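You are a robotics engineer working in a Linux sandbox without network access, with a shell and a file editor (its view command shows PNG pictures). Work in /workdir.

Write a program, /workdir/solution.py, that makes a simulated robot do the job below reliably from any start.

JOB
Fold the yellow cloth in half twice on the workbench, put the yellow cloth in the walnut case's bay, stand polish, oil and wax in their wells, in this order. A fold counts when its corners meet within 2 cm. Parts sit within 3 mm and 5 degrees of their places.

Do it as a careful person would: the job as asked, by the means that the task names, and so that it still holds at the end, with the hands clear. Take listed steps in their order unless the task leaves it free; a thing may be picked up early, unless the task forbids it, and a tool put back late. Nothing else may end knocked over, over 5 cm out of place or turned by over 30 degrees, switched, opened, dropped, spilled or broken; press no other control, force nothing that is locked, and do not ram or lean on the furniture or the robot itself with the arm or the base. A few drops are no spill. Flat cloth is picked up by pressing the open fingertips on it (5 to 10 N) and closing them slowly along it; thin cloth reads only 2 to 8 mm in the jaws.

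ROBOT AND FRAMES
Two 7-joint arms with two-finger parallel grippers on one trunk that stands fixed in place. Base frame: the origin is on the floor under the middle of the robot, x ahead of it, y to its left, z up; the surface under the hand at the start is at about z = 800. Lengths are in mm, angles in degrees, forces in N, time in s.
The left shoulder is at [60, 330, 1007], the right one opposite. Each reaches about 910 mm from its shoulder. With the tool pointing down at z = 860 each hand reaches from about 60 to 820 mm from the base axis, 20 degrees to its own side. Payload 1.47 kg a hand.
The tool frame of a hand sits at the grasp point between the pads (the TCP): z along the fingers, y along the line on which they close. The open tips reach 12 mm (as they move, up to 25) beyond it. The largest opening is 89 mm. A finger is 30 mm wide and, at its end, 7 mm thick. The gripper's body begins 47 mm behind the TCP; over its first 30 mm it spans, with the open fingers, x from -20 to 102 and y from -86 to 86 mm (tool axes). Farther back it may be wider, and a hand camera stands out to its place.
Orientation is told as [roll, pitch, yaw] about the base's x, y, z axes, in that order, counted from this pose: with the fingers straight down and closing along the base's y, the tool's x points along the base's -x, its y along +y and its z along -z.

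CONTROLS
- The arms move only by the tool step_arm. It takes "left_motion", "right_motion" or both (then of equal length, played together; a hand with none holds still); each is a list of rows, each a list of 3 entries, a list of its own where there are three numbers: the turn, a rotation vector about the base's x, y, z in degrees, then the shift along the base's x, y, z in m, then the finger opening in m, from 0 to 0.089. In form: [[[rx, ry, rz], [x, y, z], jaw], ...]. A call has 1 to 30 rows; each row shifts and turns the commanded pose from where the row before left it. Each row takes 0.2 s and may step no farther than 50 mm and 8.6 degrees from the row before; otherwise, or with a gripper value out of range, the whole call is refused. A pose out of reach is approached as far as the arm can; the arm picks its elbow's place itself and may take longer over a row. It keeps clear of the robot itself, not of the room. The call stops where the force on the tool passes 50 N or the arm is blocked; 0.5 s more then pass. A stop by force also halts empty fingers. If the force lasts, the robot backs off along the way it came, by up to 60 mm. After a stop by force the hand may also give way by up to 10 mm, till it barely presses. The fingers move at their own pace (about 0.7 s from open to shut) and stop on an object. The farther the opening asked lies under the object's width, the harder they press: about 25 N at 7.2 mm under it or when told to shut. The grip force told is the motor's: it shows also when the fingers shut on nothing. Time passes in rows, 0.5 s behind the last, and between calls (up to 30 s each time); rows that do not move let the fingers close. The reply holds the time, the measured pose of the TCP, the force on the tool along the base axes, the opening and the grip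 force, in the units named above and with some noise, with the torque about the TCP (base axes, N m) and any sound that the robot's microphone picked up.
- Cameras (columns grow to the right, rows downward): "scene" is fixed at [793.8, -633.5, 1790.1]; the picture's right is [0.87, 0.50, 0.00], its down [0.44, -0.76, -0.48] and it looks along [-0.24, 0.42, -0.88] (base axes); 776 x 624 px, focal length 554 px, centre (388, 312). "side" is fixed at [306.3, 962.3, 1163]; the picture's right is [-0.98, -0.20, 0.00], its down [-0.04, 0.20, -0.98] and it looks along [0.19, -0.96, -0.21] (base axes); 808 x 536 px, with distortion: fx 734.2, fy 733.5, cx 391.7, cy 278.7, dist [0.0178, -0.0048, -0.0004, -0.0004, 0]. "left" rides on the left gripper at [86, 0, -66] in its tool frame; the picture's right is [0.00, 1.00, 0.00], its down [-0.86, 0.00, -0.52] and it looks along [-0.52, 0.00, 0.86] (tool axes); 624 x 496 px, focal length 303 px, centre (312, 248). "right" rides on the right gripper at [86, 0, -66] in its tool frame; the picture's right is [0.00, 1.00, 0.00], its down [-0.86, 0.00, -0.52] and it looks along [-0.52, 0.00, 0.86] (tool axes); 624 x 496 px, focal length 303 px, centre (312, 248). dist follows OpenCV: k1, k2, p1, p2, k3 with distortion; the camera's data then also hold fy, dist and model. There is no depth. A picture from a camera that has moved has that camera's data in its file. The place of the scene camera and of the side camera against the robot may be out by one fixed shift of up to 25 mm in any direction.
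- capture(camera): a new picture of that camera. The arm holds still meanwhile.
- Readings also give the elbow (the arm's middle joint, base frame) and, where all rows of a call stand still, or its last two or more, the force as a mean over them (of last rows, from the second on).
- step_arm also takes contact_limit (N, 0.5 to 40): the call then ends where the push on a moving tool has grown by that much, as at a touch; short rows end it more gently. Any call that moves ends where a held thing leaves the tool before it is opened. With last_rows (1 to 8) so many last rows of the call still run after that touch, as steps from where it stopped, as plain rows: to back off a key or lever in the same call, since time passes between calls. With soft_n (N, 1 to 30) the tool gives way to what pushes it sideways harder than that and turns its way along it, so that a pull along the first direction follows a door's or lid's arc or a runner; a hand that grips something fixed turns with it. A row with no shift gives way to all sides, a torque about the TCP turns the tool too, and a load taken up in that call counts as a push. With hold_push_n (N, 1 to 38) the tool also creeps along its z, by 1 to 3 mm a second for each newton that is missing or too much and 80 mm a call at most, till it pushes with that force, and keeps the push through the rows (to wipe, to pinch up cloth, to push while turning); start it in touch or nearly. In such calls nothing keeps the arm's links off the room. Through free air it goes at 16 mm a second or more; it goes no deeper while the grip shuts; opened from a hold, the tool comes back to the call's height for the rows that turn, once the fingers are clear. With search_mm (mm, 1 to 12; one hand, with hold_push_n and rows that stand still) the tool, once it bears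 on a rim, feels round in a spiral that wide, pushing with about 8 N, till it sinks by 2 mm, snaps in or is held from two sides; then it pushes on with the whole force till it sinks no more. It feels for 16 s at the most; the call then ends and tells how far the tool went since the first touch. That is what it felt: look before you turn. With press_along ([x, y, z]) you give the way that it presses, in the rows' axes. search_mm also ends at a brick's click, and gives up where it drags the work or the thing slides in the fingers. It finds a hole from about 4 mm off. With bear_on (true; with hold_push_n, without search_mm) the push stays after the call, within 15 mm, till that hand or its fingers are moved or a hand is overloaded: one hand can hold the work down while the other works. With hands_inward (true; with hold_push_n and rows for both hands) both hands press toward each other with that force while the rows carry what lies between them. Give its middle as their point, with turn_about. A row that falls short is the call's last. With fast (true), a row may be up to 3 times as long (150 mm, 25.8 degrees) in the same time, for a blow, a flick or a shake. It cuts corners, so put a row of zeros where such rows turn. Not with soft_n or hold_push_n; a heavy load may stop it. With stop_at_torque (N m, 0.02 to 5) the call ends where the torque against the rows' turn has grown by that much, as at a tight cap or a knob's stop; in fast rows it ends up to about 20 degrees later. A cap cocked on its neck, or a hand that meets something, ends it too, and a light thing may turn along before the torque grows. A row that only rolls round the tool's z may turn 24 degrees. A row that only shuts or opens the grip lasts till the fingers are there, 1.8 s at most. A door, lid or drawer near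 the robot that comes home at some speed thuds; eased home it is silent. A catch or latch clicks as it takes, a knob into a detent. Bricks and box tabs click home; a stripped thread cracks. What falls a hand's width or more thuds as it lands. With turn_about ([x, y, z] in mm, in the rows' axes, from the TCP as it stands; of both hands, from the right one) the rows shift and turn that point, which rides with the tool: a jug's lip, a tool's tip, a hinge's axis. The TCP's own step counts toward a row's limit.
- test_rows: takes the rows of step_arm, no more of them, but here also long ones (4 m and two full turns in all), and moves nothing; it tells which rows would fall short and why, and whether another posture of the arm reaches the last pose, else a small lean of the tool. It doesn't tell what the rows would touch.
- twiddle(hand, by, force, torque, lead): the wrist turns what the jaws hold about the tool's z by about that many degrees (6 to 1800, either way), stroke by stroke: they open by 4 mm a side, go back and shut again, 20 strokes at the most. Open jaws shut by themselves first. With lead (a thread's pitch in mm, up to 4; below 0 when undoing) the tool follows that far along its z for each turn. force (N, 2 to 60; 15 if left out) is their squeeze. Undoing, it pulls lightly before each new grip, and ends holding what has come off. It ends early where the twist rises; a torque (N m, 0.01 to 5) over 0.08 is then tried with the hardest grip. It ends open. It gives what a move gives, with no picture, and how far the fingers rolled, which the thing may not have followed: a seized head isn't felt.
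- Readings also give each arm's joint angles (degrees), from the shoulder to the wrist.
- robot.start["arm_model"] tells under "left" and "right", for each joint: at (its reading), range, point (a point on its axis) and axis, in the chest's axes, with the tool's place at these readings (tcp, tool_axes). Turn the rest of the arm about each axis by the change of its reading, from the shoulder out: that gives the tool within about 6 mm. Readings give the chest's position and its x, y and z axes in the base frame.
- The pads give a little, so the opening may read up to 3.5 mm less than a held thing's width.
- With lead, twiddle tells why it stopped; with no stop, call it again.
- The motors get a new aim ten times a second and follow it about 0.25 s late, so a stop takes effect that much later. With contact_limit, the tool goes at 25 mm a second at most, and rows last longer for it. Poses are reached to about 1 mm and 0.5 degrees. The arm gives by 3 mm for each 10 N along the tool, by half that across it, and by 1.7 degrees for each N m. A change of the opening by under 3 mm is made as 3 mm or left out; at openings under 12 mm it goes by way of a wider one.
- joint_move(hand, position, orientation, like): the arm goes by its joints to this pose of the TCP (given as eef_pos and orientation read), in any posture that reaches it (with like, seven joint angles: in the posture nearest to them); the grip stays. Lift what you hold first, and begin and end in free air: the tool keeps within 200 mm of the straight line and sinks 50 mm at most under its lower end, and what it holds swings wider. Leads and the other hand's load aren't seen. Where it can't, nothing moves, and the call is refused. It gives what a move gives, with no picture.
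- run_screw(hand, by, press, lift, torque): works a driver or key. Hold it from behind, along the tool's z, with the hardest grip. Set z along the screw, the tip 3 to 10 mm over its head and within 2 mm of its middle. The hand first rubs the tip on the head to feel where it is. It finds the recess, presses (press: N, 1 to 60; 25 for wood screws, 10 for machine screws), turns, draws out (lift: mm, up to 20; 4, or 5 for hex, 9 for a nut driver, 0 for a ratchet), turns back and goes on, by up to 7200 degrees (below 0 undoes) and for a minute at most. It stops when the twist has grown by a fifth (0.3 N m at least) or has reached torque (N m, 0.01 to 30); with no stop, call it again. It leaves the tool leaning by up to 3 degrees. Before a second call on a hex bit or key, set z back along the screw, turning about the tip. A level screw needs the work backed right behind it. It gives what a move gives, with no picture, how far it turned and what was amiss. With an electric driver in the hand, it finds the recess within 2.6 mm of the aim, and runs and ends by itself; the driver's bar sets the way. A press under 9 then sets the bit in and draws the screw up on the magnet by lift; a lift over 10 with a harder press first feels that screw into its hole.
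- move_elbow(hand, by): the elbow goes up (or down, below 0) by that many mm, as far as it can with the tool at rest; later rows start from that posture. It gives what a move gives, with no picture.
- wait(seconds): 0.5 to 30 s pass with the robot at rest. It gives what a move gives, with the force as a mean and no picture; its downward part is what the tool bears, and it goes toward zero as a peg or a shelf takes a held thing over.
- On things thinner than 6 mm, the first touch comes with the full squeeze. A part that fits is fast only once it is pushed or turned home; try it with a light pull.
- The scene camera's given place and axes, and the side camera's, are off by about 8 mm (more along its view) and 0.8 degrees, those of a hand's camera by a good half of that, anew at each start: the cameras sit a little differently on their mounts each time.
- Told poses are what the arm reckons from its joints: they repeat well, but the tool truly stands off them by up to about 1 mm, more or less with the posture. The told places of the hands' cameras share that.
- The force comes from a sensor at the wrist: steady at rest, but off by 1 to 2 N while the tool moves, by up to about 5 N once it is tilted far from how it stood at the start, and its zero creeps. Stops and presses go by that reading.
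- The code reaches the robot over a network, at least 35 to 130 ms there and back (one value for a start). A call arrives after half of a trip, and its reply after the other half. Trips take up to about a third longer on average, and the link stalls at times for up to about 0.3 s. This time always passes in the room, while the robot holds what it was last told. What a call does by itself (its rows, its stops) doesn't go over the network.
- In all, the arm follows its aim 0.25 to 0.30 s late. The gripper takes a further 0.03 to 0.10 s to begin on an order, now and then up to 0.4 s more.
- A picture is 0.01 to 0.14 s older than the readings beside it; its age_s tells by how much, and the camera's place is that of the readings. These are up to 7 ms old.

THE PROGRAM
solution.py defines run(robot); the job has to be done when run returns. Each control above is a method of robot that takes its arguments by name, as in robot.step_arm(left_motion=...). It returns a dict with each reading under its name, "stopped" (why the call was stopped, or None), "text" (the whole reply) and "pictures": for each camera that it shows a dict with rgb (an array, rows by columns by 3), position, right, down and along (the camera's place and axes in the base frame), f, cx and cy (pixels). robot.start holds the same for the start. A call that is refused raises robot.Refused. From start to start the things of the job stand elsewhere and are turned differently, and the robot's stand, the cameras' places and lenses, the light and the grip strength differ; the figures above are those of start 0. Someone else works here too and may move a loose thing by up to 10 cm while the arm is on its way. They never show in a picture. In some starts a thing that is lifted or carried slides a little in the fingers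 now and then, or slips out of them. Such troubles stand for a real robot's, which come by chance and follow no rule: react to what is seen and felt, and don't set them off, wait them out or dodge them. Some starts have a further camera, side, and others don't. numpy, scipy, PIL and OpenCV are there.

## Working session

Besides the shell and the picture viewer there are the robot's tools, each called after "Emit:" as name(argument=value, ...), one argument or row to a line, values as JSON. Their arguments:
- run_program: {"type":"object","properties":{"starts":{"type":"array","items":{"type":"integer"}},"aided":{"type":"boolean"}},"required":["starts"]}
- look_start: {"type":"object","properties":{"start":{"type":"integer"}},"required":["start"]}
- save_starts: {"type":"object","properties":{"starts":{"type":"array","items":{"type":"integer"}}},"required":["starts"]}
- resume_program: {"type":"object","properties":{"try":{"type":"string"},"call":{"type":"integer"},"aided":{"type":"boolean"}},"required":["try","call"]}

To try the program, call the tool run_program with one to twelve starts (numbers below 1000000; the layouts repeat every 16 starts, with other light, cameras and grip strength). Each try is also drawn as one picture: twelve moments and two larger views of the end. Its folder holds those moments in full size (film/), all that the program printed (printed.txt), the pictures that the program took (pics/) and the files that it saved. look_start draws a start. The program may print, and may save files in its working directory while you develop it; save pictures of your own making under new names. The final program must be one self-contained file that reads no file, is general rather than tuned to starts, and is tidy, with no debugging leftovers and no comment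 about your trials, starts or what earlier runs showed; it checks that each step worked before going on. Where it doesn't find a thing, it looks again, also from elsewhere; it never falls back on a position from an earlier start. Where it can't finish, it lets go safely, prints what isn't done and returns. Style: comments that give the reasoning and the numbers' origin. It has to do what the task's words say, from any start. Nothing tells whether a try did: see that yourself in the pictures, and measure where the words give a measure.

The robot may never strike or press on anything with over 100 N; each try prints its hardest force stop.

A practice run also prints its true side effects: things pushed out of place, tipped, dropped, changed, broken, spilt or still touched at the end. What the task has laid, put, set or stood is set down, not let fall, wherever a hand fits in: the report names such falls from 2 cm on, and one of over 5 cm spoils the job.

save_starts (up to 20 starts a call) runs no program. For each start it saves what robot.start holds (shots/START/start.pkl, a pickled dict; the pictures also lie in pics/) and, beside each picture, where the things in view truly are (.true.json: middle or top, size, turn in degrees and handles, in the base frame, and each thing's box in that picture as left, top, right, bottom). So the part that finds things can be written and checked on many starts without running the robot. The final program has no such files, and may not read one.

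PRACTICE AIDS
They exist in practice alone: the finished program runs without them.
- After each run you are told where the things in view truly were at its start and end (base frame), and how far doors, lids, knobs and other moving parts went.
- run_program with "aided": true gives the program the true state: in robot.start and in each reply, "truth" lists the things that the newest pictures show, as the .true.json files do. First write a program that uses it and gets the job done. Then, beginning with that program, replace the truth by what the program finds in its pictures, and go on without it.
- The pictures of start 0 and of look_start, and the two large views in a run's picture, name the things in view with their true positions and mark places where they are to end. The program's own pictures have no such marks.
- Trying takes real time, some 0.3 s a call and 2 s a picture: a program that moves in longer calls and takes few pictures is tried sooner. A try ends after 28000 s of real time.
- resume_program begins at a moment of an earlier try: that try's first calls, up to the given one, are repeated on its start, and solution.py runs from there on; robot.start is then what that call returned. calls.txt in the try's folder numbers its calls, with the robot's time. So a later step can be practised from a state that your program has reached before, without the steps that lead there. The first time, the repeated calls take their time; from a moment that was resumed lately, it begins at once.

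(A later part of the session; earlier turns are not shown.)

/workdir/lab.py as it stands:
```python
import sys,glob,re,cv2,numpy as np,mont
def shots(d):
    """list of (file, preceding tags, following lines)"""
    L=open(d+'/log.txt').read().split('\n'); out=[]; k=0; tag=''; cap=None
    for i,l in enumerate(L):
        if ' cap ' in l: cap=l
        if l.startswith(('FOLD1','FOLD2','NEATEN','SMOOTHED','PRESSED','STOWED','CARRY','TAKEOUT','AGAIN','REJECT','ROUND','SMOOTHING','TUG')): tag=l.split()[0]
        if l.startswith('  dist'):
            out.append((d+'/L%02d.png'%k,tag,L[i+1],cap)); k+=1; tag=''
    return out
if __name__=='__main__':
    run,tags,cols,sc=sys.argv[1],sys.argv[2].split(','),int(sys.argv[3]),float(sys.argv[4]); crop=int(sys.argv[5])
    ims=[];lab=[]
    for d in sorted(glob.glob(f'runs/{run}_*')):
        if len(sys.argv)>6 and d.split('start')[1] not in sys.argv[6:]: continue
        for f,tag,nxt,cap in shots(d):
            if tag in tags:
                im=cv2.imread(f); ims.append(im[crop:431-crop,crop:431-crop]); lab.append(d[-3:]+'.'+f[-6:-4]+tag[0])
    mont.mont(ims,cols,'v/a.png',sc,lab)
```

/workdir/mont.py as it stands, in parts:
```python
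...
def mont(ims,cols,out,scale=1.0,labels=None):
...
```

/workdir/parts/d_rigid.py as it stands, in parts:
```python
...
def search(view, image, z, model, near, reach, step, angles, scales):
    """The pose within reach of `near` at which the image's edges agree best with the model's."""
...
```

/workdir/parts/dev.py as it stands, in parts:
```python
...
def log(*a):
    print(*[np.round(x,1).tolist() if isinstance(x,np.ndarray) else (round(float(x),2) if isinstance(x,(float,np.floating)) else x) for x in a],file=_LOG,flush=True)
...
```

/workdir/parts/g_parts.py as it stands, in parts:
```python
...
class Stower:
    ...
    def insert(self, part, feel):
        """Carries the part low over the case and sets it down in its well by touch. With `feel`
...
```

Emit:
run_program(
  starts=[224,225,227,228,229,230,231,232,233,235,236,237],
  aided=true,
)

```text
start 224: the program ran to its end; ended at 907 s after 389 calls; force stops 0; side effects: none; picture: runs/063_start224/film.png
truly, at the start (base frame, mm): yellow cloth middle [577.0, 200.0, 822.0], its own corners [[623.0, 234.0, 801.0], [542.0, 296.0, 801.0], [626.0, 258.0, 815.0], [552.0, 113.0, 805.0]], 21% lying open; workbench top [460.0, -80.0, 802.0], turned -90.0 degrees; walnut case's bay top [559.0, -274.0, 812.0], turned -92.0 degrees; walnut case middle [558.0, -314.0, 818.0], turned -92.0 degrees; guitar polish bottle middle [623.0, -512.0, 854.0], turned -89.0 degrees; fretboard oil bottle middle [548.0, -509.0, 846.0], turned -86.0 degrees; fret wax tin middle [473.0, -506.0, 822.0], turned -92.0 degrees; black neck bolt middle [743.0, 19.0, 840.0], turned -100.0 degrees; cardboard sheet middle [622.0, -237.0, 802.0], turned -92.0 degrees; mahogany trial block middle [743.0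, 19.0, 818.0], turned -100.0 degrees; pencil middle [762.0, -152.0, 808.0], turned -84.0 degrees; drill chuck middle [650.0, -850.0, 1132.0], turned to -0.2 degrees (shut 0.0, open 360.0)
truly, at the end (base frame, mm): yellow cloth middle [319.0, -14.0, 805.0], its own corners [[217.0, 17.0, 801.0], [215.0, 1.0, 801.0], [269.0, 74.0, 801.0], [260.0, 44.0, 810.0]], 29% lying open; workbench top [460.0, -80.0, 802.0], turned -90.0 degrees; walnut case's bay top [561.0, -274.0, 812.0], turned -93.0 degrees; walnut case middle [560.0, -314.0, 818.0], turned -93.0 degrees; guitar polish bottle middle [624.0, -512.0, 854.0], turned -89.0 degrees; fretboard oil bottle middle [549.0, -509.0, 846.0], turned -86.0 degrees; fret wax tin middle [474.0, -506.0, 822.0], turned -92.0 degrees; vise jaw middle [208.0, 530.0, 858.0], slid to 80.0 (shut 0.0, open 90.0); vise handle middle [121.0, 530.0, 840.0], turned to 7200.0 degrees (shut 0.0, open 8100.0); oil bottle cap middle [620.0, 620.0, 943.0], turned -80.0 degrees
truly, parts that move: drill chuck turns from 0 (shut) to 360 (open) degrees: -0.2 at the start, -0.2 to -0.2 on the way, -0.2 at the end; drill quill slides from 0 (shut) to 60 (open) mm: 48.6 at the start, 48.6 to 48.6 on the way, 48.6 at the end; vise jaw slides from 0 (shut) to 90 (open) mm: 80 at the start, 80 to 80 on the way, 80 at the end; vise handle turns from 0 (shut) to 8100 (open) degrees: 7200 at the start, 7200 to 7200 on the way, 7200 at the end

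start 225: the program ran to its end; ended at 803 s after 339 calls; force stops 0; side effects: none; picture: runs/063_start225/film.png
truly, at the start (base frame, mm): yellow cloth middle [592.0, 291.0, 824.0], its own corners [[634.0, 300.0, 801.0], [585.0, 385.0, 801.0], [659.0, 342.0, 801.0], [552.0, 189.0, 804.0]], 22% lying open; workbench top [460.0, -30.0, 802.0], turned -90.0 degrees; walnut case's bay top [563.0, -225.0, 812.0], turned -93.0 degrees; walnut case middle [561.0, -265.0, 818.0], turned -93.0 degrees; guitar polish bottle middle [625.0, -463.0, 854.0], turned -89.0 degrees; fretboard oil bottle middle [550.0, -459.0, 846.0], turned -86.0 degrees; fret wax tin middle [475.0, -456.0, 822.0], turned -93.0 degrees; cardboard sheet middle [625.0, -187.0, 802.0], turned -92.0 degrees
truly, at the end (base frame, mm): yellow cloth middle [432.0, 73.0, 807.0], its own corners [[535.0, 234.0, 811.0], [284.0, 188.0, 801.0], [333.0, -90.0, 815.0], [480.0, -12.0, 805.0]], 75% lying open; workbench top [460.0, -30.0, 802.0], turned -90.0 degrees; walnut case's bay top [563.0, -225.0, 812.0], turned -93.0 degrees; walnut case middle [561.0, -265.0, 818.0], turned -93.0 degrees; guitar polish bottle middle [625.0, -463.0, 854.0], turned -89.0 degrees; fretboard oil bottle middle [550.0, -459.0, 846.0], turned -86.0 degrees; fret wax tin middle [475.0, -456.0, 822.0], turned -93.0 degrees; vise jaw middle [208.0, 580.0, 858.0], slid to 80.0 (shut 0.0, open 90.0); vise handle middle [121.0, 580.0, 840.0], turned to 7200.0 degrees (shut 0.0, open 8100.0); finishing oil bottle middle [620.0, 670.0, 874.0], turned -80.0 degrees
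truly, parts that move: left bench drawer slides from 0 (shut) to 340 (open) mm: 0 at the start, 0 to 0 on the way, 0 at the end; right bench drawer slides from 0 (shut) to 340 (open) mm: 0 at the start, 0 to 0 on the way, 0 at the end; vise jaw slides from 0 (shut) to 90 (open) mm: 80 at the start, 80 to 80 on the way, 80 at the end; vise handle turns from 0 (shut) to 8100 (open) degrees: 7200 at the start, 7200 to 7200 on the way, 7200 at the end

start 227: the program ran to its end; ended at 880 s after 388 calls; force stops 0; side effects: none; picture: runs/063_start227/film.png
truly, at the start (base frame, mm): yellow cloth middle [605.0, 319.0, 820.0], its own corners [[644.0, 340.0, 801.0], [573.0, 414.0, 801.0], [623.0, 361.0, 827.0], [622.0, 197.0, 804.0]], 23% lying open; workbench top [460.0, 20.0, 802.0], turned -90.0 degrees; walnut case's bay top [579.0, -184.0, 812.0], turned -90.0 degrees; walnut case middle [579.0, -224.0, 818.0], turned -90.0 degrees; guitar polish bottle middle [653.0, -419.0, 854.0], turned -86.0 degrees; fretboard oil bottle middle [578.0, -419.0, 846.0], turned -83.0 degrees; fret wax tin middle [503.0, -420.0, 822.0], turned -90.0 degrees; drill chuck middle [650.0, -750.0, 1132.0], turned to -0.2 degrees (shut 0.0, open 360.0); drill quill middle [650.0, -750.0, 1240.0], slid to 48.6 (shut 0.0, open 60.0); plywood board middle [628.0, -751.0, 977.0], turned -90.0 degrees; grip mat middle [635.0, -765.0, 972.0], its own corners [[502.0, -560.0, 972.0], [502.0, -961.0, 972.0], [710.0, -973.0, 972.0], [800.0, -560.0, 972.0]], 100% lying open; drill press table middle [645.0, -756.0, 954.0], slid to 0.0 (shut 0.0, open 40.0); left bench drawer middle [422.0, 250.0, 678.0], slid to 0.0 (shut 0.0, open 340.0); black neck bolt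 middle [750.0, 117.0, 840.0], turned -98.0 degrees
truly, at the end (base frame, mm): yellow cloth middle [454.0, 117.0, 809.0], its own corners [[471.0, -23.0, 806.0], [503.0, -5.0, 807.0], [311.0, 176.0, 801.0], [458.0, 256.0, 803.0]], 45% lying open; workbench top [460.0, 20.0, 802.0], turned -90.0 degrees; walnut case's bay top [580.0, -184.0, 812.0], turned -90.0 degrees; walnut case middle [580.0, -224.0, 818.0], turned -90.0 degrees; guitar polish bottle middle [654.0, -419.0, 854.0], turned -86.0 degrees; fretboard oil bottle middle [579.0, -419.0, 846.0], turned -83.0 degrees; fret wax tin middle [504.0, -420.0, 822.0], turned -90.0 degrees; vise jaw middle [208.0, 630.0, 858.0], slid to 80.0 (shut 0.0, open 90.0); vise handle middle [121.0, 630.0, 840.0], turned to 7200.0 degrees (shut 0.0, open 8100.0); oil bottle cap middle [620.0, 720.0, 943.0], turned -80.0 degrees; finishing oil bottle middle [620.0, 720.0, 874.0], turned -80.0 degrees
truly, parts that move: drill chuck turns from 0 (shut) to 360 (open) degrees: -0.2 at the start, -0.2 to -0.2 on the way, -0.2 at the end; drill quill slides from 0 (shut) to 60 (open) mm: 48.6 at the start, 48.6 to 48.6 on the way, 48.6 at the end; drill press table slides from 0 (shut) to 40 (open) mm: 0 at the start, 0 to 0 on the way, 0 at the end; left bench drawer slides from 0 (shut) to 340 (open) mm: 0 at the start, 0 to 0 on the way, 0 at the end; right bench drawer slides from 0 (shut) to 340 (open) mm: 0 at the start, 0 to 0 on the way, 0 at the end; vise jaw slides from 0 (shut) to 90 (open) mm: 80 at the start, 80 to 80 on the way, 80 at the end; vise handle turns from 0 (shut) to 8100 (open) degrees: 7200 at the start, 7200 to 7200 on the way, 7200 at the end

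start 228: the program ran to its end; ended at 643 s after 293 calls; force stops 0; side effects: none; picture: runs/063_start228/film.png
truly, at the start (base frame, mm): yellow cloth middle [609.0, 487.0, 821.0], its own corners [[653.0, 499.0, 801.0], [614.0, 611.0, 801.0], [661.0, 513.0, 827.0], [551.0, 401.0, 801.0]], 21% lying open; workbench top [510.0, 170.0, 802.0], turned -90.0 degrees; walnut case's bay top [617.0, -36.0, 812.0], turned -89.0 degrees; walnut case middle [618.0, -76.0, 818.0], turned -89.0 degrees; guitar polish bottle middle [695.0, -270.0, 854.0], turned -85.0 degrees; fretboard oil bottle middle [620.0, -271.0, 846.0], turned -82.0 degrees; fret wax tin middle [545.0, -273.0, 822.0], turned -89.0 degrees; cardboard sheet middle [677.0, 5.0, 802.0], turned -88.0 degrees; steel threaded insert middle [767.0, -123.0, 810.0], turned -69.0 degrees; long hex key middle [771.0, -259.0, 814.0], turned -11.0 degrees
truly, at the end (base frame, mm): yellow cloth middle [611.0, -36.0, 815.0], its own corners [[538.0, 29.0, 826.0], [547.0, 23.0, 822.0], [544.0, 33.0, 812.0], [545.0, 28.0, 833.0]], 26% lying open; workbench top [510.0, 170.0, 802.0], turned -90.0 degrees; walnut case's bay top [617.0, -36.0, 812.0], turned -89.0 degrees; walnut case middle [618.0, -76.0, 818.0], turned -89.0 degrees; guitar polish bottle middle [689.0, -175.0, 862.0], turned -85.0 degrees; fretboard oil bottle middle [630.0, -175.0, 854.0], turned -81.0 degrees; fret wax tin middle [559.0, -177.0, 830.0], turned -149.0 degrees; cardboard sheet middle [678.0, 5.0, 802.0], turned -88.0 degrees; steel threaded insert middle [767.0, -123.0, 810.0], turned -69.0 degrees; long hex key middle [771.0, -259.0, 814.0], turned -11.0 degrees; brass threaded insert middle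 [796.0, -38.0, 810.0], turned -69.0 degrees
truly, parts that move: drill chuck turns from 0 (shut) to 360 (open) degrees: -0.2 at the start, -0.2 to -0.2 on the way, -0.2 at the end; drill quill slides from 0 (shut) to 60 (open) mm: 48.6 at the start, 48.6 to 48.6 on the way, 48.6 at the end; vise jaw slides from 0 (shut) to 90 (open) mm: 80 at the start, 80 to 80 on the way, 80 at the end; vise handle turns from 0 (shut) to 8100 (open) degrees: 7200 at the start, 7200 to 7200 on the way, 7200 at the end; drill press table slides from 0 (shut) to 40 (open) mm: 0 at the start, 0 to 0 on the way, 0 at the end

start 229: the program ran to its end; ended at 865 s after 380 calls; force stops 0; side effects: none; picture: runs/063_start229/film.png
truly, at the start (base frame, mm): yellow cloth middle [669.0, 200.0, 817.0], its own corners [[698.0, 209.0, 801.0], [650.0, 285.0, 801.0], [712.0, 264.0, 805.0], [630.0, 132.0, 811.0]], 22% lying open; workbench top [510.0, -130.0, 802.0], turned -90.0 degrees; walnut case's bay top [622.0, -310.0, 812.0], turned -91.0 degrees; walnut case middle [621.0, -350.0, 818.0], turned -91.0 degrees; guitar polish bottle middle [692.0, -546.0, 854.0], turned -87.0 degrees; fretboard oil bottle middle [617.0, -545.0, 846.0], turned -84.0 degrees; fret wax tin middle [542.0, -545.0, 822.0], turned -91.0 degrees; right bench drawer middle [471.0, -480.0, 678.0], slid to 0.0 (shut 0.0, open 340.0); left bench drawer middle [472.0, 100.0, 678.0], slid to 0.0 (shut 0.0, open 340.0); black neck bolt middle [797.0, -12.0, 840.0], turned -99.0 degrees; mahogany trial block middle [797.0, -12.0, 818.0], turned -99.0 degrees; cardboard sheet middle [683.0, -271.0, 802.0], turned -90.0 degrees; long hex key middle [769.0, -538.0, 814.0], turned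 -13.0 degrees; steel threaded insert middle [769.0, -402.0, 810.0], turned -71.0 degrees
truly, at the end (base frame, mm): yellow cloth middle [365.0, -12.0, 805.0], its own corners [[264.0, 16.0, 802.0], [266.0, 13.0, 801.0], [302.0, 67.0, 801.0], [325.0, 74.0, 809.0]], 30% lying open; workbench top [510.0, -130.0, 802.0], turned -90.0 degrees; walnut case's bay top [638.0, -312.0, 812.0], turned -93.0 degrees; walnut case middle [636.0, -352.0, 818.0], turned -93.0 degrees; guitar polish bottle middle [700.0, -551.0, 854.0], turned -89.0 degrees; fretboard oil bottle middle [625.0, -547.0, 846.0], turned -86.0 degrees; fret wax tin middle [550.0, -543.0, 822.0], turned -93.0 degrees; vise jaw middle [258.0, 480.0, 858.0], slid to 80.0 (shut 0.0, open 90.0); vise handle middle [171.0, 480.0, 840.0], turned to 7200.0 degrees (shut 0.0, open 8100.0); oil bottle cap middle [670.0, 570.0, 943.0], turned -80.0 degrees
truly, parts that move: right bench drawer slides from 0 (shut) to 340 (open) mm: 0 at the start, 0 to 0 on the way, 0 at the end; left bench drawer slides from 0 (shut) to 340 (open) mm: 0 at the start, 0 to 0 on the way, 0 at the end; vise jaw slides from 0 (shut) to 90 (open) mm: 80 at the start, 80 to 80 on the way, 80 at the end; vise handle turns from 0 (shut) to 8100 (open) degrees: 7200 at the start, 7200 to 7200 on the way, 7200 at the end

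start 230: the program ran to its end; ended at 817 s after 362 calls; force stops 0; side effects: none; picture: runs/063_start230/film.png
truly, at the start (base frame, mm): yellow cloth middle [651.0, 343.0, 819.0], its own corners [[699.0, 365.0, 801.0], [617.0, 427.0, 801.0], [707.0, 338.0, 812.0], [635.0, 221.0, 805.0]], 21% lying open; workbench top [510.0, 20.0, 802.0], turned -90.0 degrees; walnut case's bay top [614.0, -183.0, 812.0], turned -90.0 degrees; walnut case middle [614.0, -223.0, 818.0], turned -90.0 degrees; guitar polish bottle middle [688.0, -417.0, 854.0], turned -86.0 degrees; fretboard oil bottle middle [613.0, -418.0, 846.0], turned -83.0 degrees; fret wax tin middle [538.0, -418.0, 822.0], turned -90.0 degrees; drill chuck middle [700.0, -750.0, 1132.0], turned to -0.2 degrees (shut 0.0, open 360.0); drill quill middle [700.0, -750.0, 1240.0], slid to 48.6 (shut 0.0, open 60.0); plywood board middle [678.0, -751.0, 977.0], turned -90.0 degrees; grip mat middle [685.0, -765.0, 972.0], its own corners [[552.0, -560.0, 972.0], [552.0, -961.0, 972.0], [760.0, -973.0, 972.0], [850.0, -560.0, 972.0]], 100% lying open
truly, at the end (base frame, mm): yellow cloth middle [468.0, 141.0, 805.0], its own corners [[309.0, 281.0, 805.0], [590.0, 270.0, 801.0], [604.0, -1.0, 816.0], [347.0, -12.0, 801.0]], 87% lying open; workbench top [510.0, 20.0, 802.0], turned -90.0 degrees; walnut case's bay top [615.0, -183.0, 812.0], turned -90.0 degrees; walnut case middle [615.0, -223.0, 818.0], turned -90.0 degrees; guitar polish bottle middle [689.0, -417.0, 854.0], turned -86.0 degrees; fretboard oil bottle middle [614.0, -418.0, 846.0], turned -83.0 degrees; fret wax tin middle [539.0, -418.0, 822.0], turned -90.0 degrees; vise jaw middle [258.0, 630.0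, 858.0], slid to 80.0 (shut 0.0, open 90.0); vise handle middle [171.0, 630.0, 840.0], turned to 7200.0 degrees (shut 0.0, open 8100.0)
truly, parts that move: drill chuck turns from 0 (shut) to 360 (open) degrees: -0.2 at the start, -0.2 to -0.2 on the way, -0.2 at the end; drill quill slides from 0 (shut) to 60 (open) mm: 48.6 at the start, 48.6 to 48.6 on the way, 48.6 at the end; left bench drawer slides from 0 (shut) to 340 (open) mm: 0 at the start, 0 to 0 on the way, 0 at the end; vise jaw slides from 0 (shut) to 90 (open) mm: 80 at the start, 80 to 80 on the way, 80 at the end; vise handle turns from 0 (shut) to 8100 (open) degrees: 7200 at the start, 7200 to 7200 on the way, 7200 at the end

start 231: the program ran to its end; ended at 835 s after 346 calls; force stops 0; side effects: none; picture: runs/063_start231/film.png
truly, at the start (base frame, mm): yellow cloth middle [602.0, 224.0, 819.0], its own corners [[644.0, 247.0, 801.0], [580.0, 339.0, 801.0], [634.0, 304.0, 816.0], [589.0, 79.0, 804.0]], 26% lying open; workbench top [510.0, -80.0, 802.0], turned -90.0 degrees; walnut case's bay top [617.0, -268.0, 812.0], turned -91.0 degrees; walnut case middle [617.0, -308.0, 818.0], turned -91.0 degrees; guitar polish bottle middle [687.0, -504.0, 854.0], turned -87.0 degrees; fretboard oil bottle middle [612.0, -503.0, 846.0], turned -84.0 degrees; fret wax tin middle [537.0, -502.0, 822.0], turned -91.0 degrees; black neck bolt middle [794.0, 30.0, 840.0], turned -99.0 degrees; cardboard sheet middle [679.0, -229.0, 802.0], turned -90.0 degrees; mahogany trial block middle [794.0, 30.0, 818.0], turned -99.0 degrees; left bench drawer middle [472.0, 150.0, 678.0], slid to 0.0 (shut 0.0, open 340.0)
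truly, at the end (base frame, mm): yellow cloth middle [443.0, 51.0, 803.0], its own corners [[301.0, -97.0, 802.0], [307.0, 195.0, 807.0], [527.0, 198.0, 804.0], [507.0, -89.0, 809.0]], 85% lying open; workbench top [510.0, -80.0, 802.0], turned -90.0 degrees; walnut case's bay top [618.0, -269.0, 812.0], turned -91.0 degrees; walnut case middle [618.0, -309.0, 818.0], turned -91.0 degrees; guitar polish bottle middle [688.0, -505.0, 854.0], turned -87.0 degrees; fretboard oil bottle middle [613.0, -504.0, 846.0], turned -84.0 degrees; fret wax tin middle [538.0, -503.0, 822.0], turned -91.0 degrees; vise jaw middle [258.0, 530.0, 858.0], slid to 80.0 (shut 0.0, open 90.0); vise handle middle [171.0, 530.0, 840.0], turned to 7200.0 degrees (shut 0.0, open 8100.0); oil bottle cap middle [670.0, 620.0, 943.0], turned -80.0 degrees
truly, parts that move: left bench drawer slides from 0 (shut) to 340 (open) mm: 0 at the start, 0 to 0 on the way, 0 at the end; vise jaw slides from 0 (shut) to 90 (open) mm: 80 at the start, 80 to 80 on the way, 80 at the end; vise handle turns from 0 (shut) to 8100 (open) degrees: 7200 at the start, 7200 to 7200 on the way, 7200 at the end

start 232: the program ran to its end; ended at 939 s after 395 calls; force stops 0; side effects: none; picture: runs/063_start232/film.png
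truly, at the start (base frame, mm): yellow cloth middle [575.0, 291.0, 822.0], its own corners [[617.0, 304.0, 801.0], [558.0, 395.0, 801.0], [597.0, 330.0, 832.0], [554.0, 179.0, 805.0]], 23% lying open; workbench top [460.0, -30.0, 802.0], turned -90.0 degrees; walnut case's bay top [564.0, -243.0, 812.0], turned -91.0 degrees; walnut case middle [563.0, -283.0, 818.0], turned -91.0 degrees; guitar polish bottle middle [630.0, -479.0, 854.0], turned -88.0 degrees; fretboard oil bottle middle [555.0, -478.0, 846.0], turned -85.0 degrees; fret wax tin middle [480.0, -476.0, 822.0], turned -91.0 degrees; plywood board middle [628.0, -801.0, 977.0], turned -91.0 degrees; grip mat middle [635.0, -815.0, 972.0], its own corners [[502.0, -610.0, 972.0], [502.0, -1011.0, 972.0], [710.0, -1024.0, 972.0], [800.0, -610.0, 972.0]], 100% lying open; drill chuck middle [650.0, -800.0, 1132.0], turned to -0.2 degrees (shut 0.0, open 360.0); drill press table middle [645.0, -806.0, 954.0], slid to 0.0 (shut 0.0, open 40.0); drill quill middle [650.0, -800.0, 1240.0], slid to 48.6 (shut 0.0, open 60.0)
truly, at the end (base frame, mm): yellow cloth middle [318.0, -13.0, 804.0], its own corners [[256.0, 66.0, 801.0], [220.0, 16.0, 801.0], [221.0, 19.0, 809.0], [258.0, 58.0, 802.0]], 29% lying open; workbench top [460.0, -30.0, 802.0], turned -90.0 degrees; walnut case's bay top [567.0, -241.0, 812.0], turned -92.0 degrees; walnut case middle [566.0, -281.0, 818.0], turned -92.0 degrees; guitar polish bottle middle [632.0, -478.0, 854.0], turned -88.0 degrees; fretboard oil bottle middle [557.0, -476.0, 846.0], turned -85.0 degrees; fret wax tin middle [482.0, -473.0, 822.0], turned -92.0 degrees; vise jaw middle [208.0, 580.0, 858.0], slid to 80.0 (shut 0.0, open 90.0); vise handle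 middle [121.0, 580.0, 840.0], turned to 7200.0 degrees (shut 0.0, open 8100.0)
truly, parts that move: drill chuck turns from 0 (shut) to 360 (open) degrees: -0.2 at the start, -0.2 to -0.2 on the way, -0.2 at the end; drill press table slides from 0 (shut) to 40 (open) mm: 0 at the start, 0 to 0 on the way, 0 at the end; drill quill slides from 0 (shut) to 60 (open) mm: 48.6 at the start, 48.6 to 48.6 on the way, 48.6 at the end; vise jaw slides from 0 (shut) to 90 (open) mm: 80 at the start, 80 to 80 on the way, 80 at the end; vise handle turns from 0 (shut) to 8100 (open) degrees: 7200 at the start, 7200 to 7200 on the way, 7200 at the end

start 233: the program ran to its end; ended at 653 s after 280 calls; force stops 0; side effects: none; picture: runs/063_start233/film.png
truly, at the start (base frame, mm): yellow cloth middle [680.0, 196.0, 823.0], its own corners [[731.0, 216.0, 801.0], [655.0, 312.0, 801.0], [735.0, 246.0, 824.0], [640.0, 72.0, 805.0]], 21% lying open; workbench top [560.0, -130.0, 802.0], turned -90.0 degrees; walnut case's bay top [659.0, -322.0, 812.0], turned -92.0 degrees; walnut case middle [657.0, -362.0, 818.0], turned -92.0 degrees; guitar polish bottle middle [724.0, -559.0, 854.0], turned -88.0 degrees; fretboard oil bottle middle [649.0, -557.0, 846.0], turned -85.0 degrees; fret wax tin middle [574.0, -554.0, 822.0], turned -92.0 degrees; right bench drawer middle [522.0, -480.0, 678.0], slid to 0.0 (shut 0.0, open 340.0)
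truly, at the end (base frame, mm): yellow cloth middle [656.0, -308.0, 815.0], its own corners [[593.0, -230.0, 816.0], [596.0, -234.0, 815.0], [599.0, -233.0, 815.0], [594.0, -232.0, 819.0]], 26% lying open; workbench top [560.0, -130.0, 802.0], turned -90.0 degrees; walnut case's bay top [659.0, -322.0, 812.0], turned -92.0 degrees; walnut case middle [657.0, -362.0, 818.0], turned -92.0 degrees; guitar polish bottle middle [722.0, -465.0, 862.0], turned -88.0 degrees; fretboard oil bottle middle [664.0, -462.0, 854.0], turned -85.0 degrees; fret wax tin middle [595.0, -461.0, 830.0], turned -152.0 degrees; cardboard sheet middle [721.0, -284.0, 802.0], turned -91.0 degrees; steel threaded insert middle [804.0, -417.0, 810.0], turned -72.0 degrees; vise jaw middle [308.0, 480.0, 858.0], slid to 80.0 (shut 0.0, open 90.0); long hex key middle [801.0, -553.0, 814.0], turned -14.0 degrees; vise handle middle [221.0, 480.0, 840.0], turned to 7200.0 degrees (shut 0.0, open 8100.0); brass threaded insert middle [837.0, -333.0, 810.0], turned -72.0 degrees
truly, parts that move: right bench drawer slides from 0 (shut) to 340 (open) mm: 0 at the start, 0 to 0 on the way, 0 at the end; vise jaw slides from 0 (shut) to 90 (open) mm: 80 at the start, 80 to 80 on the way, 80 at the end; vise handle turns from 0 (shut) to 8100 (open) degrees: 7200 at the start, 7200 to 7200 on the way, 7200 at the end; drill press table slides from 0 (shut) to 40 (open) mm: 0 at the start, 0 to 0 on the way, 0 at the end; drill chuck turns from 0 (shut) to 360 (open) degrees: -0.2 at the start, -0.2 to -0.2 on the way, -0.2 at the end

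start 235: the program ran to its end; ended at 836 s after 338 calls; force stops 0; side effects: none; picture: runs/063_start235/film.png
truly, at the start (base frame, mm): yellow cloth middle [626.0, 340.0, 820.0], its own corners [[664.0, 368.0, 801.0], [594.0, 449.0, 811.0], [676.0, 392.0, 819.0], [562.0, 245.0, 804.0]], 24% lying open; workbench top [510.0, 20.0, 802.0], turned -90.0 degrees; walnut case's bay top [627.0, -177.0, 812.0], turned -91.0 degrees; walnut case middle [626.0, -217.0, 818.0], turned -91.0 degrees; guitar polish bottle middle [694.0, -414.0, 854.0], turned -88.0 degrees; fretboard oil bottle middle [619.0, -412.0, 846.0], turned -85.0 degrees; fret wax tin middle [544.0, -410.0, 822.0], turned -91.0 degrees; drill chuck middle [700.0, -750.0, 1132.0], turned to -0.2 degrees (shut 0.0, open 360.0); drill quill middle [700.0, -750.0, 1240.0], slid to 48.6 (shut 0.0, open 60.0); plywood board middle [678.0, -751.0, 977.0], turned -90.0 degrees; grip mat middle [685.0, -765.0, 972.0], its own corners [[552.0, -560.0, 972.0], [552.0, -961.0, 972.0], [760.0, -973.0, 972.0], [850.0, -560.0, 972.0]], 100% lying open
truly, at the end (base frame, mm): yellow cloth middle [497.0, 135.0, 804.0], its own corners [[647.0, 274.0, 806.0], [635.0, 21.0, 818.0], [350.0, -16.0, 803.0], [360.0, 271.0, 801.0]], 90% lying open; workbench top [510.0, 20.0, 802.0], turned -90.0 degrees; walnut case's bay top [647.0, -179.0, 812.0], turned -94.0 degrees; walnut case middle [644.0, -219.0, 818.0], turned -94.0 degrees; guitar polish bottle middle [703.0, -418.0, 854.0], turned -90.0 degrees; fretboard oil bottle middle [629.0, -413.0, 846.0], turned -88.0 degrees; fret wax tin middle [554.0, -408.0, 822.0], turned -94.0 degrees; vise jaw middle [258.0, 630.0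, 858.0], slid to 80.0 (shut 0.0, open 90.0); vise handle middle [171.0, 630.0, 840.0], turned to 7200.0 degrees (shut 0.0, open 8100.0)
truly, parts that move: drill chuck turns from 0 (shut) to 360 (open) degrees: -0.2 at the start, -0.2 to -0.2 on the way, -0.2 at the end; drill quill slides from 0 (shut) to 60 (open) mm: 48.6 at the start, 48.6 to 48.6 on the way, 48.6 at the end; left bench drawer slides from 0 (shut) to 340 (open) mm: 0 at the start, 0 to 0 on the way, 0 at the end; right bench drawer slides from 0 (shut) to 340 (open) mm: 0 at the start, 0 to 0 on the way, 0 at the end; vise jaw slides from 0 (shut) to 90 (open) mm: 80 at the start, 80 to 80 on the way, 80 at the end; vise handle turns from 0 (shut) to 8100 (open) degrees: 7200 at the start, 7200 to 7200 on the way, 7200 at the end

start 236: the program ran to its end; ended at 833 s after 352 calls; force stops 0; side effects: none; picture: runs/063_start236/film.png
truly, at the start (base frame, mm): yellow cloth middle [585.0, 186.0, 826.0], its own corners [[636.0, 189.0, 801.0], [589.0, 273.0, 801.0], [632.0, 197.0, 840.0], [557.0, 75.0, 805.0]], 20% lying open; workbench top [460.0, -130.0, 802.0], turned -90.0 degrees; walnut case's bay top [570.0, -317.0, 812.0], turned -91.0 degrees; walnut case middle [570.0, -357.0, 818.0], turned -91.0 degrees; guitar polish bottle middle [641.0, -553.0, 854.0], turned -87.0 degrees; fretboard oil bottle middle [566.0, -552.0, 846.0], turned -84.0 degrees; fret wax tin middle [491.0, -551.0, 822.0], turned -91.0 degrees; black neck bolt middle [747.0, -19.0, 840.0], turned -99.0 degrees; mahogany trial block middle [747.0, -19.0, 818.0], turned -99.0 degrees; cardboard sheet middle [632.0, -278.0, 802.0], turned -90.0 degrees; left bench drawer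 middle [422.0, 100.0, 678.0], slid to 0.0 (shut 0.0, open 340.0); steel threaded insert middle [717.0, -409.0, 810.0], turned -71.0 degrees; pencil middle [770.0, -190.0, 808.0], turned -83.0 degrees; right bench drawer middle [421.0, -480.0, 678.0], slid to 0.0 (shut 0.0, open 340.0); long hex key middle [717.0, -545.0, 814.0], turned -13.0 degrees; brass threaded insert middle [748.0, -324.0, 810.0], turned -71.0 degrees
truly, at the end (base frame, mm): yellow cloth middle [310.0, 23.0, 806.0], its own corners [[387.0, 93.0, 803.0], [275.0, -157.0, 801.0], [461.0, -20.0, 808.0], [308.0, 161.0, 801.0]], 46% lying open; workbench top [460.0, -130.0, 802.0], turned -90.0 degrees; walnut case's bay top [572.0, -318.0, 812.0], turned -91.0 degrees; walnut case middle [571.0, -358.0, 818.0], turned -91.0 degrees; guitar polish bottle middle [642.0, -554.0, 854.0], turned -87.0 degrees; fretboard oil bottle middle [567.0, -553.0, 846.0], turned -84.0 degrees; fret wax tin middle [492.0, -552.0, 822.0], turned -91.0 degrees; vise jaw middle [208.0, 480.0, 858.0], slid to 80.0 (shut 0.0, open 90.0); vise handle middle [121.0, 480.0, 840.0], turned to 7200.0 degrees (shut 0.0, open 8100.0); oil bottle cap middle [620.0, 570.0, 943.0], turned -80.0 degrees; finishing oil bottle middle [620.0, 570.0, 874.0], turned -80.0 degrees
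truly, parts that move: left bench drawer slides from 0 (shut) to 340 (open) mm: 0 at the start, 0 to 0 on the way, 0 at the end; right bench drawer slides from 0 (shut) to 340 (open) mm: 0 at the start, 0 to 0 on the way, 0 at the end; vise jaw slides from 0 (shut) to 90 (open) mm: 80 at the start, 80 to 80 on the way, 80 at the end; vise handle turns from 0 (shut) to 8100 (open) degrees: 7200 at the start, 7200 to 7200 on the way, 7200 at the end

start 237: the program ran to its end; ended at 825 s after 347 calls; force stops 0; side effects: none; picture: runs/063_start237/film.png
truly, at the start (base frame, mm): yellow cloth middle [637.0, 355.0, 818.0], its own corners [[681.0, 365.0, 801.0], [628.0, 442.0, 801.0], [701.0, 376.0, 816.0], [593.0, 258.0, 805.0]], 19% lying open; workbench top [510.0, 20.0, 802.0], turned -90.0 degrees; walnut case's bay top [615.0, -166.0, 812.0], turned -93.0 degrees; walnut case middle [613.0, -206.0, 818.0], turned -93.0 degrees; guitar polish bottle middle [675.0, -405.0, 854.0], turned -90.0 degrees; fretboard oil bottle middle [600.0, -401.0, 846.0], turned -87.0 degrees; fret wax tin middle [525.0, -396.0, 822.0], turned -93.0 degrees; drill chuck middle [700.0, -750.0, 1132.0], turned to -0.2 degrees (shut 0.0, open 360.0); drill quill middle [700.0, -750.0, 1240.0], slid to 48.6 (shut 0.0, open 60.0); plywood board middle [678.0, -751.0, 977.0], turned -91.0 degrees; grip mat middle [685.0, -765.0, 972.0], its own corners [[552.0, -560.0, 972.0], [552.0, -961.0, 972.0], [760.0, -974.0, 972.0], [850.0, -560.0, 972.0]], 100% lying open; cardboard sheet middle [678.0, -130.0, 802.0], turned -93.0 degrees
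truly, at the end (base frame, mm): yellow cloth middle [379.0, 156.0, 810.0], its own corners [[519.0, 116.0, 806.0], [281.0, 79.0, 816.0], [278.0, 247.0, 801.0], [318.0, 251.0, 810.0]], 43% lying open; workbench top [510.0, 20.0, 802.0], turned -90.0 degrees; walnut case's bay top [615.0, -166.0, 812.0], turned -93.0 degrees; walnut case middle [613.0, -206.0, 818.0], turned -93.0 degrees; guitar polish bottle middle [675.0, -405.0, 854.0], turned -90.0 degrees; fretboard oil bottle middle [600.0, -401.0, 846.0], turned -87.0 degrees; fret wax tin middle [525.0, -396.0, 822.0], turned -93.0 degrees; vise jaw middle [258.0, 630.0, 858.0], slid to 80.0 (shut 0.0, open 90.0); vise handle middle [171.0, 630.0, 840.0], turned to 7200.0 degrees (shut 0.0, open 8100.0)
truly, parts that move: drill chuck turns from 0 (shut) to 360 (open) degrees: -0.2 at the start, -0.2 to -0.2 on the way, -0.2 at the end; drill quill slides from 0 (shut) to 60 (open) mm: 48.6 at the start, 48.6 to 48.6 on the way, 48.6 at the end; vise jaw slides from 0 (shut) to 90 (open) mm: 80 at the start, 80 to 80 on the way, 80 at the end; vise handle turns from 0 (shut) to 8100 (open) degrees: 7200 at the start, 7200 to 7200 on the way, 7200 at the end
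```

```bash
cd /workdir && python3 an9.py 063 | sed -E 's/\[[0-9 ]+\] \[[0-9 ]+\] (-?[0-9]+ [Gg])/\1/g' | cut -c1-170
```

```text
224 
   t138 S1 [283 143 295 146] 0 g(1,-2)(0,0) 
      M2 - U4.8 4|1.6 22 S2 [143 154 146 135] -13 G16 top31 f14 
        NEATEN L2.0 22|3.2 9 S2 [142 145 173 157] 2 G30 top17 f30 TAKEB 
   t830 S1 [290 146 298 142] 0 g(4,-10)(1,3) 
      M2 - S2.0 22|2.8 23 U2.0 22|2.8 23 S2 [146 182 149 158] 4 G90 top27 f55
225 
   t174 S1 [290 143 290 144] 0 g(0,-5)(-3,3) 
      M2 - U3.2 5|1.6 28 S2 [144 151 144 137] -7 G25 top35 f14 
        NEATEN L2.4 28|2.4 28 S2 [144 151 145 129] -1 G21 top25 f15 
        NEATEN L1.6 28|3.2 12 L4.0 3|3.2 12 S2 [145 147 145 140] 5 G24 top19 f5 S2 [145 147 145 140] 5 G24 top19 f4 
        CARRY L1.9 27|2.4 27 DT STOWED S2 [143 143 157 147] -1 G31 top30 f13 TAKEO 
   t529 S1 [286 143 296 145] -1 g(5,-8)(2,3) 
      M2 - S2.4 6|4.8 3 U1.9 27|2.4 28 S2 [143 176 134 148] 3 G66 top30 f58
227 
   t241 S1 [291 145 294 143] -1 g(1,-1)(-1,3) 
      M2 - U3.5 5|3.5 9 S2 [138 152 149 148] -3 G16 top18 f10 
        NEATEN L3.8 28|2.8 27 S2 [143 152 146 148] -3 G14 top13 f7 S2 [143 151 146 148] -3 G14 top13 f7 
        CARRY L3.8 28|3.5 10 DT STOWED S2 [145 146 145 150] -5 G9 top26 f5 GOOD TAKEO 
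   t605 S1 [284 143 295 145] -2 g(1,-6)(-5,6) 
      M2 - U3.5 4|0.0 22 TAKEB 
   t823 S1 [292 143 310 142] 0 g(3,-17)(26,25) REJEC
228 
   t308 S1 [287 144 292 145] 0 g(0,-6)(0,1) 
      M2 - U3.6 10|2.0 5 S2 [132 150 148 145] -4 G14 top27 f22 
   t452 S1 [285 145 296 144] 0 g(2,-3)(0,7) 
      M2 - U3.2 10|3.2 3 S2 [140 146 149 145] -2 G16 top22 f5 
        NEATEN L3.6 7|3.2 26 S2 [143 146 147 146] 1 G12 top15 f4 S2 [144 147 147 146] 2 G12 top15 f4 
        CARRY L3.6 7|3.2 7 DT STOWED S2 [142 147 144 147] 1 G21 top33 f2 GOOD DONE
229 
   t191 S1 [288 144 292 144] 0 g(2,-2)(-2,12) 
      M2 - U2.8 7|3.9 5 S2 [138 145 155 150] 0 G15 top20 f10 
        NEATEN L2.8 7|2.3 27 S2 [142 148 153 147] -2 G15 top21 f10 
        NEATEN L2.8 10|2.3 27 S2 [140 148 153 146] 0 G17 top22 f10 
        NEATEN L2.1 27|2.1 27 S2 [140 148 154 146] -1 G17 top21 f11 
        NEATEN L2.8 9|2.3 28 
   t556 S1 [290 145 300 146] 0 g(5,-7)(1,4) REJEC 
   t779 S1 [290 145 296 145] 0 g(1,-10)(-1,3) 
      M2 - U3.2 6|2.8 28 S2 [139 141 153 155] 4 G26 top25 f10 
        NEATEN L6.9 24|2.1 27 S2 [140 174 162 154] 0 G85 top26 f58
230 
   t557 S1 [289 145 299 144] 0 g(0,-7)(5,10) 
      M2 - U2.7 27|3.5 9 S2 [141 149 149 148] -3 G39 top19 f7 
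        NEATEN L1.6 28|2.4 27 L1.9 27|2.4 27 S2 [141 173 164 155] -1 G71 top24 f54
231 
   t211 S1 [291 149 311 144] 2 g(4,-20)(30,18) REJEC 
   t297 S1 [289 143 298 146] 0 g(-1,-5)(4,7) 
      M2 - U2.9 12|3.5 5 S2 [136 143 148 147] 0 G14 top23 f8 
        NEATEN L3.5 10|2.6 27 S2 [137 145 147 144] 2 G9 top20 f6 S2 [137 145 147 144] 2 G9 top20 f6 
        CARRY L3.2 6|2.9 12 DT STOWED S2 [144 152 155 142] -5 G16 top33 f14 TAKEO 
   t779 S1 [295 140 305 147] 2 g(4,-14)(19,14) REJEC
232 
   t212 S1 [289 145 296 144] -1 g(2,-9)(-2,2) 
      M2 - U3.6 4|3.6 5 S2 [143 151 146 147] -1 G14 top18 f7 
        NEATEN L3.2 27|2.7 27 S2 [145 149 147 147] 0 G11 top14 f6 S2 [145 148 147 148] 0 G11 top14 f5 
        CARRY L2.0 28|0.0 0 L2.0 28|2.4 28 DT STOWED S2 [144 145 145 148] -2 G9 top25 f4 GOOD TAKEO 
   t847 S1 [291 143 295 148] -1 g(2,-10)(-8,17) 
      M2 - U3.2 3|4.1 5 S2 [141 148 150 151] 0 G25 top21 f7 
        NEATEN L1.5 27|2.4 27 L2.0 28|2.4 28 S2 [139 185 161 149] 0 G61 top28 f49
233 
   t178 S1 [286 139 294 146] 2 g(2,-3)(1,6) 
      M2 - S2.3 2|3.0 5 U3.0 5|1.9 3 S2 [142 159 156 137] -14 G25 top31 f21 
   t458 S1 [290 144 294 144] 0 g(8,-7)(0,3) 
      M2 - U2.3 7|3.0 5 S2 [149 147 150 147] 0 G14 top22 f7 
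        NEATEN L2.3 4|3.0 7 S2 [144 143 150 144] 0 G6 top17 f5 S2 [144 143 150 144] 0 G6 top17 f6 
        CARRY L2.7 13|2.3 19 DT STOWED S2 [148 140 149 147] -3 G6 top28 f4 GOOD DONE
235 
   t171 S1 [291 145 297 144] 0 g(3,-6)(1,2) 
      M2 - U3.1 9|4.4 3 S2 [142 149 146 146] -3 G12 top17 f5 
        NEATEN L3.1 11|2.3 27 S2 [143 148 147 147] 0 G6 top14 f5 S2 [143 147 147 147] 0 G6 top14 f4 
        CARRY L3.1 3|3.1 9 DT STOWED S2 [140 145 156 148] -2 G24 top30 f12 TAKEO 
   t529 S1 [296 145 303 142] 1 g(10,-11)(9,11) REJEC
236 
   t258 S1 [290 144 297 145] 0 g(0,-5)(7,5) 
      M2 - U1.8 27|3.5 6 S2 [143 168 157 157] -1 G73 top30 f55 
   t485 S1 [294 143 292 145] 0 g(0,-3)(-3,6) 
      M2 - S2.1 28|3.8 5 U2.1 27|3.5 3 S2 [132 149 182 198] -4 G106 top28 f55 
   t661 S1 [289 145 297 144] 0 g(-2,-4)(5,9) 
      M2 - U11.2 27|3.8 3 S2 [142 165 176 184] -2 G120 top27 f60
237 
   t265 S1 [292 145 296 143] 0 g(-1,-7)(0,2) 
      M2 - U2.8 7|3.9 6 S2 [140 146 149 149] 1 G13 top20 f5 
        NEATEN L3.1 8|2.5 27 S2 [144 142 165 148] 0 G23 top20 f20 
   t514 S1 [294 143 306 143] 0 g(10,-16)(7,14) REJEC 
   t651 S1 [289 144 298 142] 0 g(1,-8)(3,13) 
      M2 - U11.2 25|2.0 6 S2 [121 152 278 272] -21 G204 top32 f133
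```

```bash
cd /workdir && cat > an12.py <<'E'
import glob,re,ast,numpy as np
rows=[]
for run in ('058','059','062','063'):
  for d in sorted(glob.glob(f'runs/{run}_*')):
    L=open(d+'/log.txt').read().split('\n'); C=None
    for i,l in enumerate(L):
        m=re.search(r'cap \w+ (\[\[.*?\]\])',l)
        if m: C=np.array(ast.literal_eval(m.group(1)),float)
        if l.startswith('seen1'): S=C.copy(); s1=l
        if l.startswith('M2') and run!='058':
            ups=[k for k in range(i,min(i+22,len(L))) if L[k].startswith(('UP','SHUT'))]
            if not ups: continue
            k=ups[0]; sh=L[k-1] if L[k].startswith('SHUT') else L[k-2]
            w=[float(x) for x in re.findall(r' w([\d.]+) ',sh)]; up=[k for k in ups if L[k].startswith('UP')][0]; wu=[float(x) for x in re.findall(r'\(([\d.]+),',L[up])]
            G=None
            for j in range(up,min(up+14,len(L))):
                m=re.search(r'cap \w+ (\[\[.*?\]\])',L[j])
                if m: Q=np.array(ast.literal_eval(m.group(1)),float); G=np.linalg.norm(Q[:,None]-Q,axis=2).max(); break
            o=np.argsort(S[:,1]); dx=[]
            for pr in (o[:2],o[2:]):
                p=S[pr]; p=p[np.argsort(p[:,2])]; dx.append((p[1,0]-p[0,0],p[1,2]-p[0,2]))
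            z=re.findall(r'\[([\d.-]+), [\d.-]+, ([\d.]+)\] \[',sh)
            sp=[int(x) for x in re.findall(r'\d+',s1)[1:5]]
            rows.append((wu[0],run,d[-3:],w,wu,G and int(G),dx,sp,round(float(z[0][0])-S[:,0].mean(),1),z[0][1],z[1][1]))
for r in sorted(rows,key=lambda r:r[0]): print(r[1][1:],r[2],*r[3],'>',*r[4],'G',r[5],' top-bot',*['%d(%d)'%x for x in r[6]],r[7][1],r[7][3],*r[8:])
E
python3 an12.py
```

```text
62 215 1.6 4.3 > 1.6 4.0 G 74  top-bot 0(1) -6(6) 145 145 6.3 829.1 828.5
63 236 3.8 3.5 > 1.8 3.5 G 73  top-bot 0(2) -7(3) 144 145 6.9 828.9 828.8
59 207 1.9 2.2 > 1.9 1.5 G 167  top-bot 1(1) 1(0) 145 143 5.7 830.0 829.1
63 225 2.4 4.8 > 1.9 2.4 G 66  top-bot -5(0) 2(2) 143 145 5.4 829.0 829.3
59 196 2.0 3.1 > 2.0 2.8 G 102  top-bot 1(1) 0(2) 147 142 7.8 829.9 828.7
59 204 2.0 3.7 > 2.0 1.7 G 16  top-bot -2(1) 0(2) 144 143 7.6 830.1 828.9
62 210 2.0 5.2 > 2.0 2.4 G 109  top-bot -4(2) 9(0) 143 145 6.6 828.4 828.6
62 218 4.1 3.5 > 2.0 3.5 G 75  top-bot -6(0) -1(7) 145 143 4.1 828.7 829.0
63 224 2.0 2.8 > 2.0 2.8 G 90  top-bot -4(8) 1(6) 146 142 7.4 828.8 828.9
62 222 3.7 4.4 > 2.1 3.9 G 95  top-bot 1(6) 4(0) 142 146 8.2 829.7 829.4
63 236 2.1 3.8 > 2.1 3.5 G 106  top-bot 0(6) 3(13) 143 145 6.2 829.2 828.8
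59 197 5.3 5.3 > 2.3 2.7 G 22  top-bot 2(0) 3(10) 140 148 8.1 829.6 829.2
62 212 2.3 4.3 > 2.3 3.3 G 110  top-bot -4(2) 2(1) 145 143 7.5 828.8 828.8
63 233 2.7 3.4 > 2.3 3.0 G 14  top-bot -8(1) 0(0) 144 144 10.2 829.5 828.7
59 200 2.4 4.0 > 2.4 2.4 G 71  top-bot 1(7) -3(3) 144 145 6.0 829.8 828.7
59 200 2.4 5.2 > 2.4 1.9 G 28  top-bot -2(0) -1(2) 142 147 7.4 828.9 828.6
59 198 4.9 3.4 > 2.7 3.4 G 74  top-bot 0(1) -1(1) 142 147 9.9 828.6 828.9
62 223 2.7 2.7 > 2.7 2.7 G 21  top-bot -1(0) 1(0) 144 143 6.4 828.6 828.3
63 230 4.9 4.1 > 2.7 3.5 G 39  top-bot 0(0) -5(3) 145 144 6.4 829.6 828.6
59 196 2.8 2.8 > 2.8 2.8 G 16  top-bot -3(0) -4(1) 144 144 7.9 829.1 828.9
59 201 5.9 3.6 > 2.8 1.7 G 17  top-bot -1(1) 6(12) 143 145 7.1 829.9 828.7
59 201 2.8 3.6 > 2.8 3.6 G 15  top-bot 11(1) 4(1) 147 137 4.1 829.5 828.8
59 202 2.8 4.8 > 2.8 4.4 G 22  top-bot 3(2) -2(3) 143 144 3.6 828.5 828.9
59 202 2.8 6.9 > 2.8 2.3 G 19  top-bot 1(13) -2(8) 145 143 7.8 828.7 829.0
62 210 3.6 3.6 > 2.8 3.6 G 10  top-bot -5(1) -9(3) 144 142 5.5 830.1 828.4
62 222 2.8 3.7 > 2.8 3.7 G 16  top-bot 0(1) -1(1) 141 146 5.4 829.7 829.4
63 229 3.2 3.9 > 2.8 3.9 G 15  top-bot -2(0) 2(1) 144 144 8.1 829.7 828.0
63 237 2.8 3.9 > 2.8 3.9 G 13  top-bot 1(2) 0(17) 145 143 7.9 830.3 829.2
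59 199 2.9 0.4 > 2.9 0.4 G 38  top-bot -2(0) -2(3) 143 145 8.4 829.3 829.3
63 231 2.9 3.8 > 2.9 3.5 G 14  top-bot 1(0) -4(1) 143 146 8.8 828.9 828.6
59 198 3.0 2.7 > 3.0 2.7 G 72  top-bot 4(3) 2(10) 143 142 5.8 828.3 829.0
63 233 2.3 3.0 > 3.0 1.9 G 25  top-bot 2(2) -1(7) 139 146 7.1 829.9 829.1
62 217 3.1 3.7 > 3.1 3.7 G 17  top-bot 6(2) -1(2) 145 144 7.1 829.8 829.3
63 235 3.6 4.7 > 3.1 4.4 G 12  top-bot -3(2) 1(0) 145 144 8.3 829.3 829.0
62 218 4.1 1.7 > 3.2 1.7 G 27  top-bot 2(6) -1(1) 138 148 6.1 829.2 829.0
63 225 3.2 6.4 > 3.2 1.6 G 25  top-bot 0(2) 3(1) 143 144 9.1 829.9 829.7
63 228 3.2 3.2 > 3.2 3.2 G 16  top-bot -2(6) 0(2) 145 144 7.2 829.4 828.7
63 229 3.7 2.8 > 3.2 2.8 G 26  top-bot -1(13) -1(3) 145 145 7.3 828.7 827.8
63 232 3.6 4.1 > 3.2 4.1 G 25  top-bot 2(3) -8(2) 143 148 4.7 829.4 829.2
62 208 3.6 3.3 > 3.3 3.3 G 16  top-bot 3(1) -3(3) 144 143 6.8 828.7 828.7
59 205 4.2 2.7 > 3.4 2.7 G 17  top-bot 3(1) 1(0) 143 142 6.0 829.8 829.3
63 227 3.5 3.5 > 3.5 3.5 G 16  top-bot -1(1) -1(0) 145 143 6.9 828.8 829.2
63 227 3.8 0.0 > 3.5 0.0 G 92  top-bot -1(1) -5(1) 143 145 8.3 829.3 828.9
59 206 3.9 2.9 > 3.6 2.9 G 22  top-bot 13(4) 2(4) 143 144 2.8 828.9 827.0
62 209 3.6 4.1 > 3.6 4.1 G 13  top-bot -1(1) -2(1) 143 146 6.1 829.3 828.7
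63 228 3.6 2.0 > 3.6 2.0 G 14  top-bot 0(8) 0(1) 144 145 5.8 829.0 828.4
63 232 4.1 3.6 > 3.6 3.6 G 14  top-bot -2(0) -2(3) 145 144 7.9 828.7 829.2
59 203 3.7 4.4 > 3.7 3.9 G 15  top-bot 0(2) 2(1) 143 145 7.2 828.9 828.9
62 213 3.7 2.8 > 3.7 2.3 G 11  top-bot 0(8) 1(5) 146 143 8.4 829.0 828.7
62 213 3.9 2.8 > 3.9 2.8 G 14  top-bot -2(0) -3(2) 146 144 7.1 828.8 828.8
62 220 4.5 5.2 > 4.0 2.0 G 16  top-bot 0(6) -2(1) 143 145 8.2 829.7 829.5
59 207 4.1 3.0 > 4.1 3.0 G 14  top-bot -1(1) -2(1) 145 145 5.4 829.7 828.8
62 218 4.9 3.5 > 4.1 3.5 G 15  top-bot 1(1) 1(5) 145 143 6.2 829.0 829.1
62 212 4.3 3.6 > 4.3 3.6 G 15  top-bot 0(0) -4(1) 144 144 8.2 828.9 828.7
63 224 5.2 1.6 > 4.8 1.6 G 16  top-bot -1(6) 0(1) 143 146 8.6 829.2 828.5
59 199 9.6 4.3 > 9.6 2.9 G 60  top-bot 1(11) 2(0) 143 144 7.6 829.9 829.5
63 236 11.2 4.5 > 11.2 3.8 G 120  top-bot -2(5) -5(2) 145 144 7.4 829.3 828.9
63 237 11.2 2.0 > 11.2 2.0 G 204  top-bot -1(1) 3(0) 144 142 6.1 830.1 828.8
```

```bash
cd /workdir && python3 - <<'E'
import sys; sys.path.insert(0,'.')
import lab,cv2,mont,glob
ims=[];lb=[]
for n,a,b in (('224',8,36),('232',11,35),('230',0,20)):
  d=f'runs/063_start{n}'
  for f,tag,nxt,cap in lab.shots(d)[a:b]:
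    ims.append(cv2.imread(f)); lb.append(n+'.'+f[-6:-4]+tag[:2])
mont.mont(ims,12,'v/a.png',0.36,lb)
E
grep -c TOSS runs/063_*/log.txt | tr '\n' ' ' | sed 's/runs.063_start//g; s/.log.txt//g'
```

```text
224:0 225:0 227:0 228:0 229:0 230:0 231:0 232:0 233:0 235:0 236:0 237:0 
```

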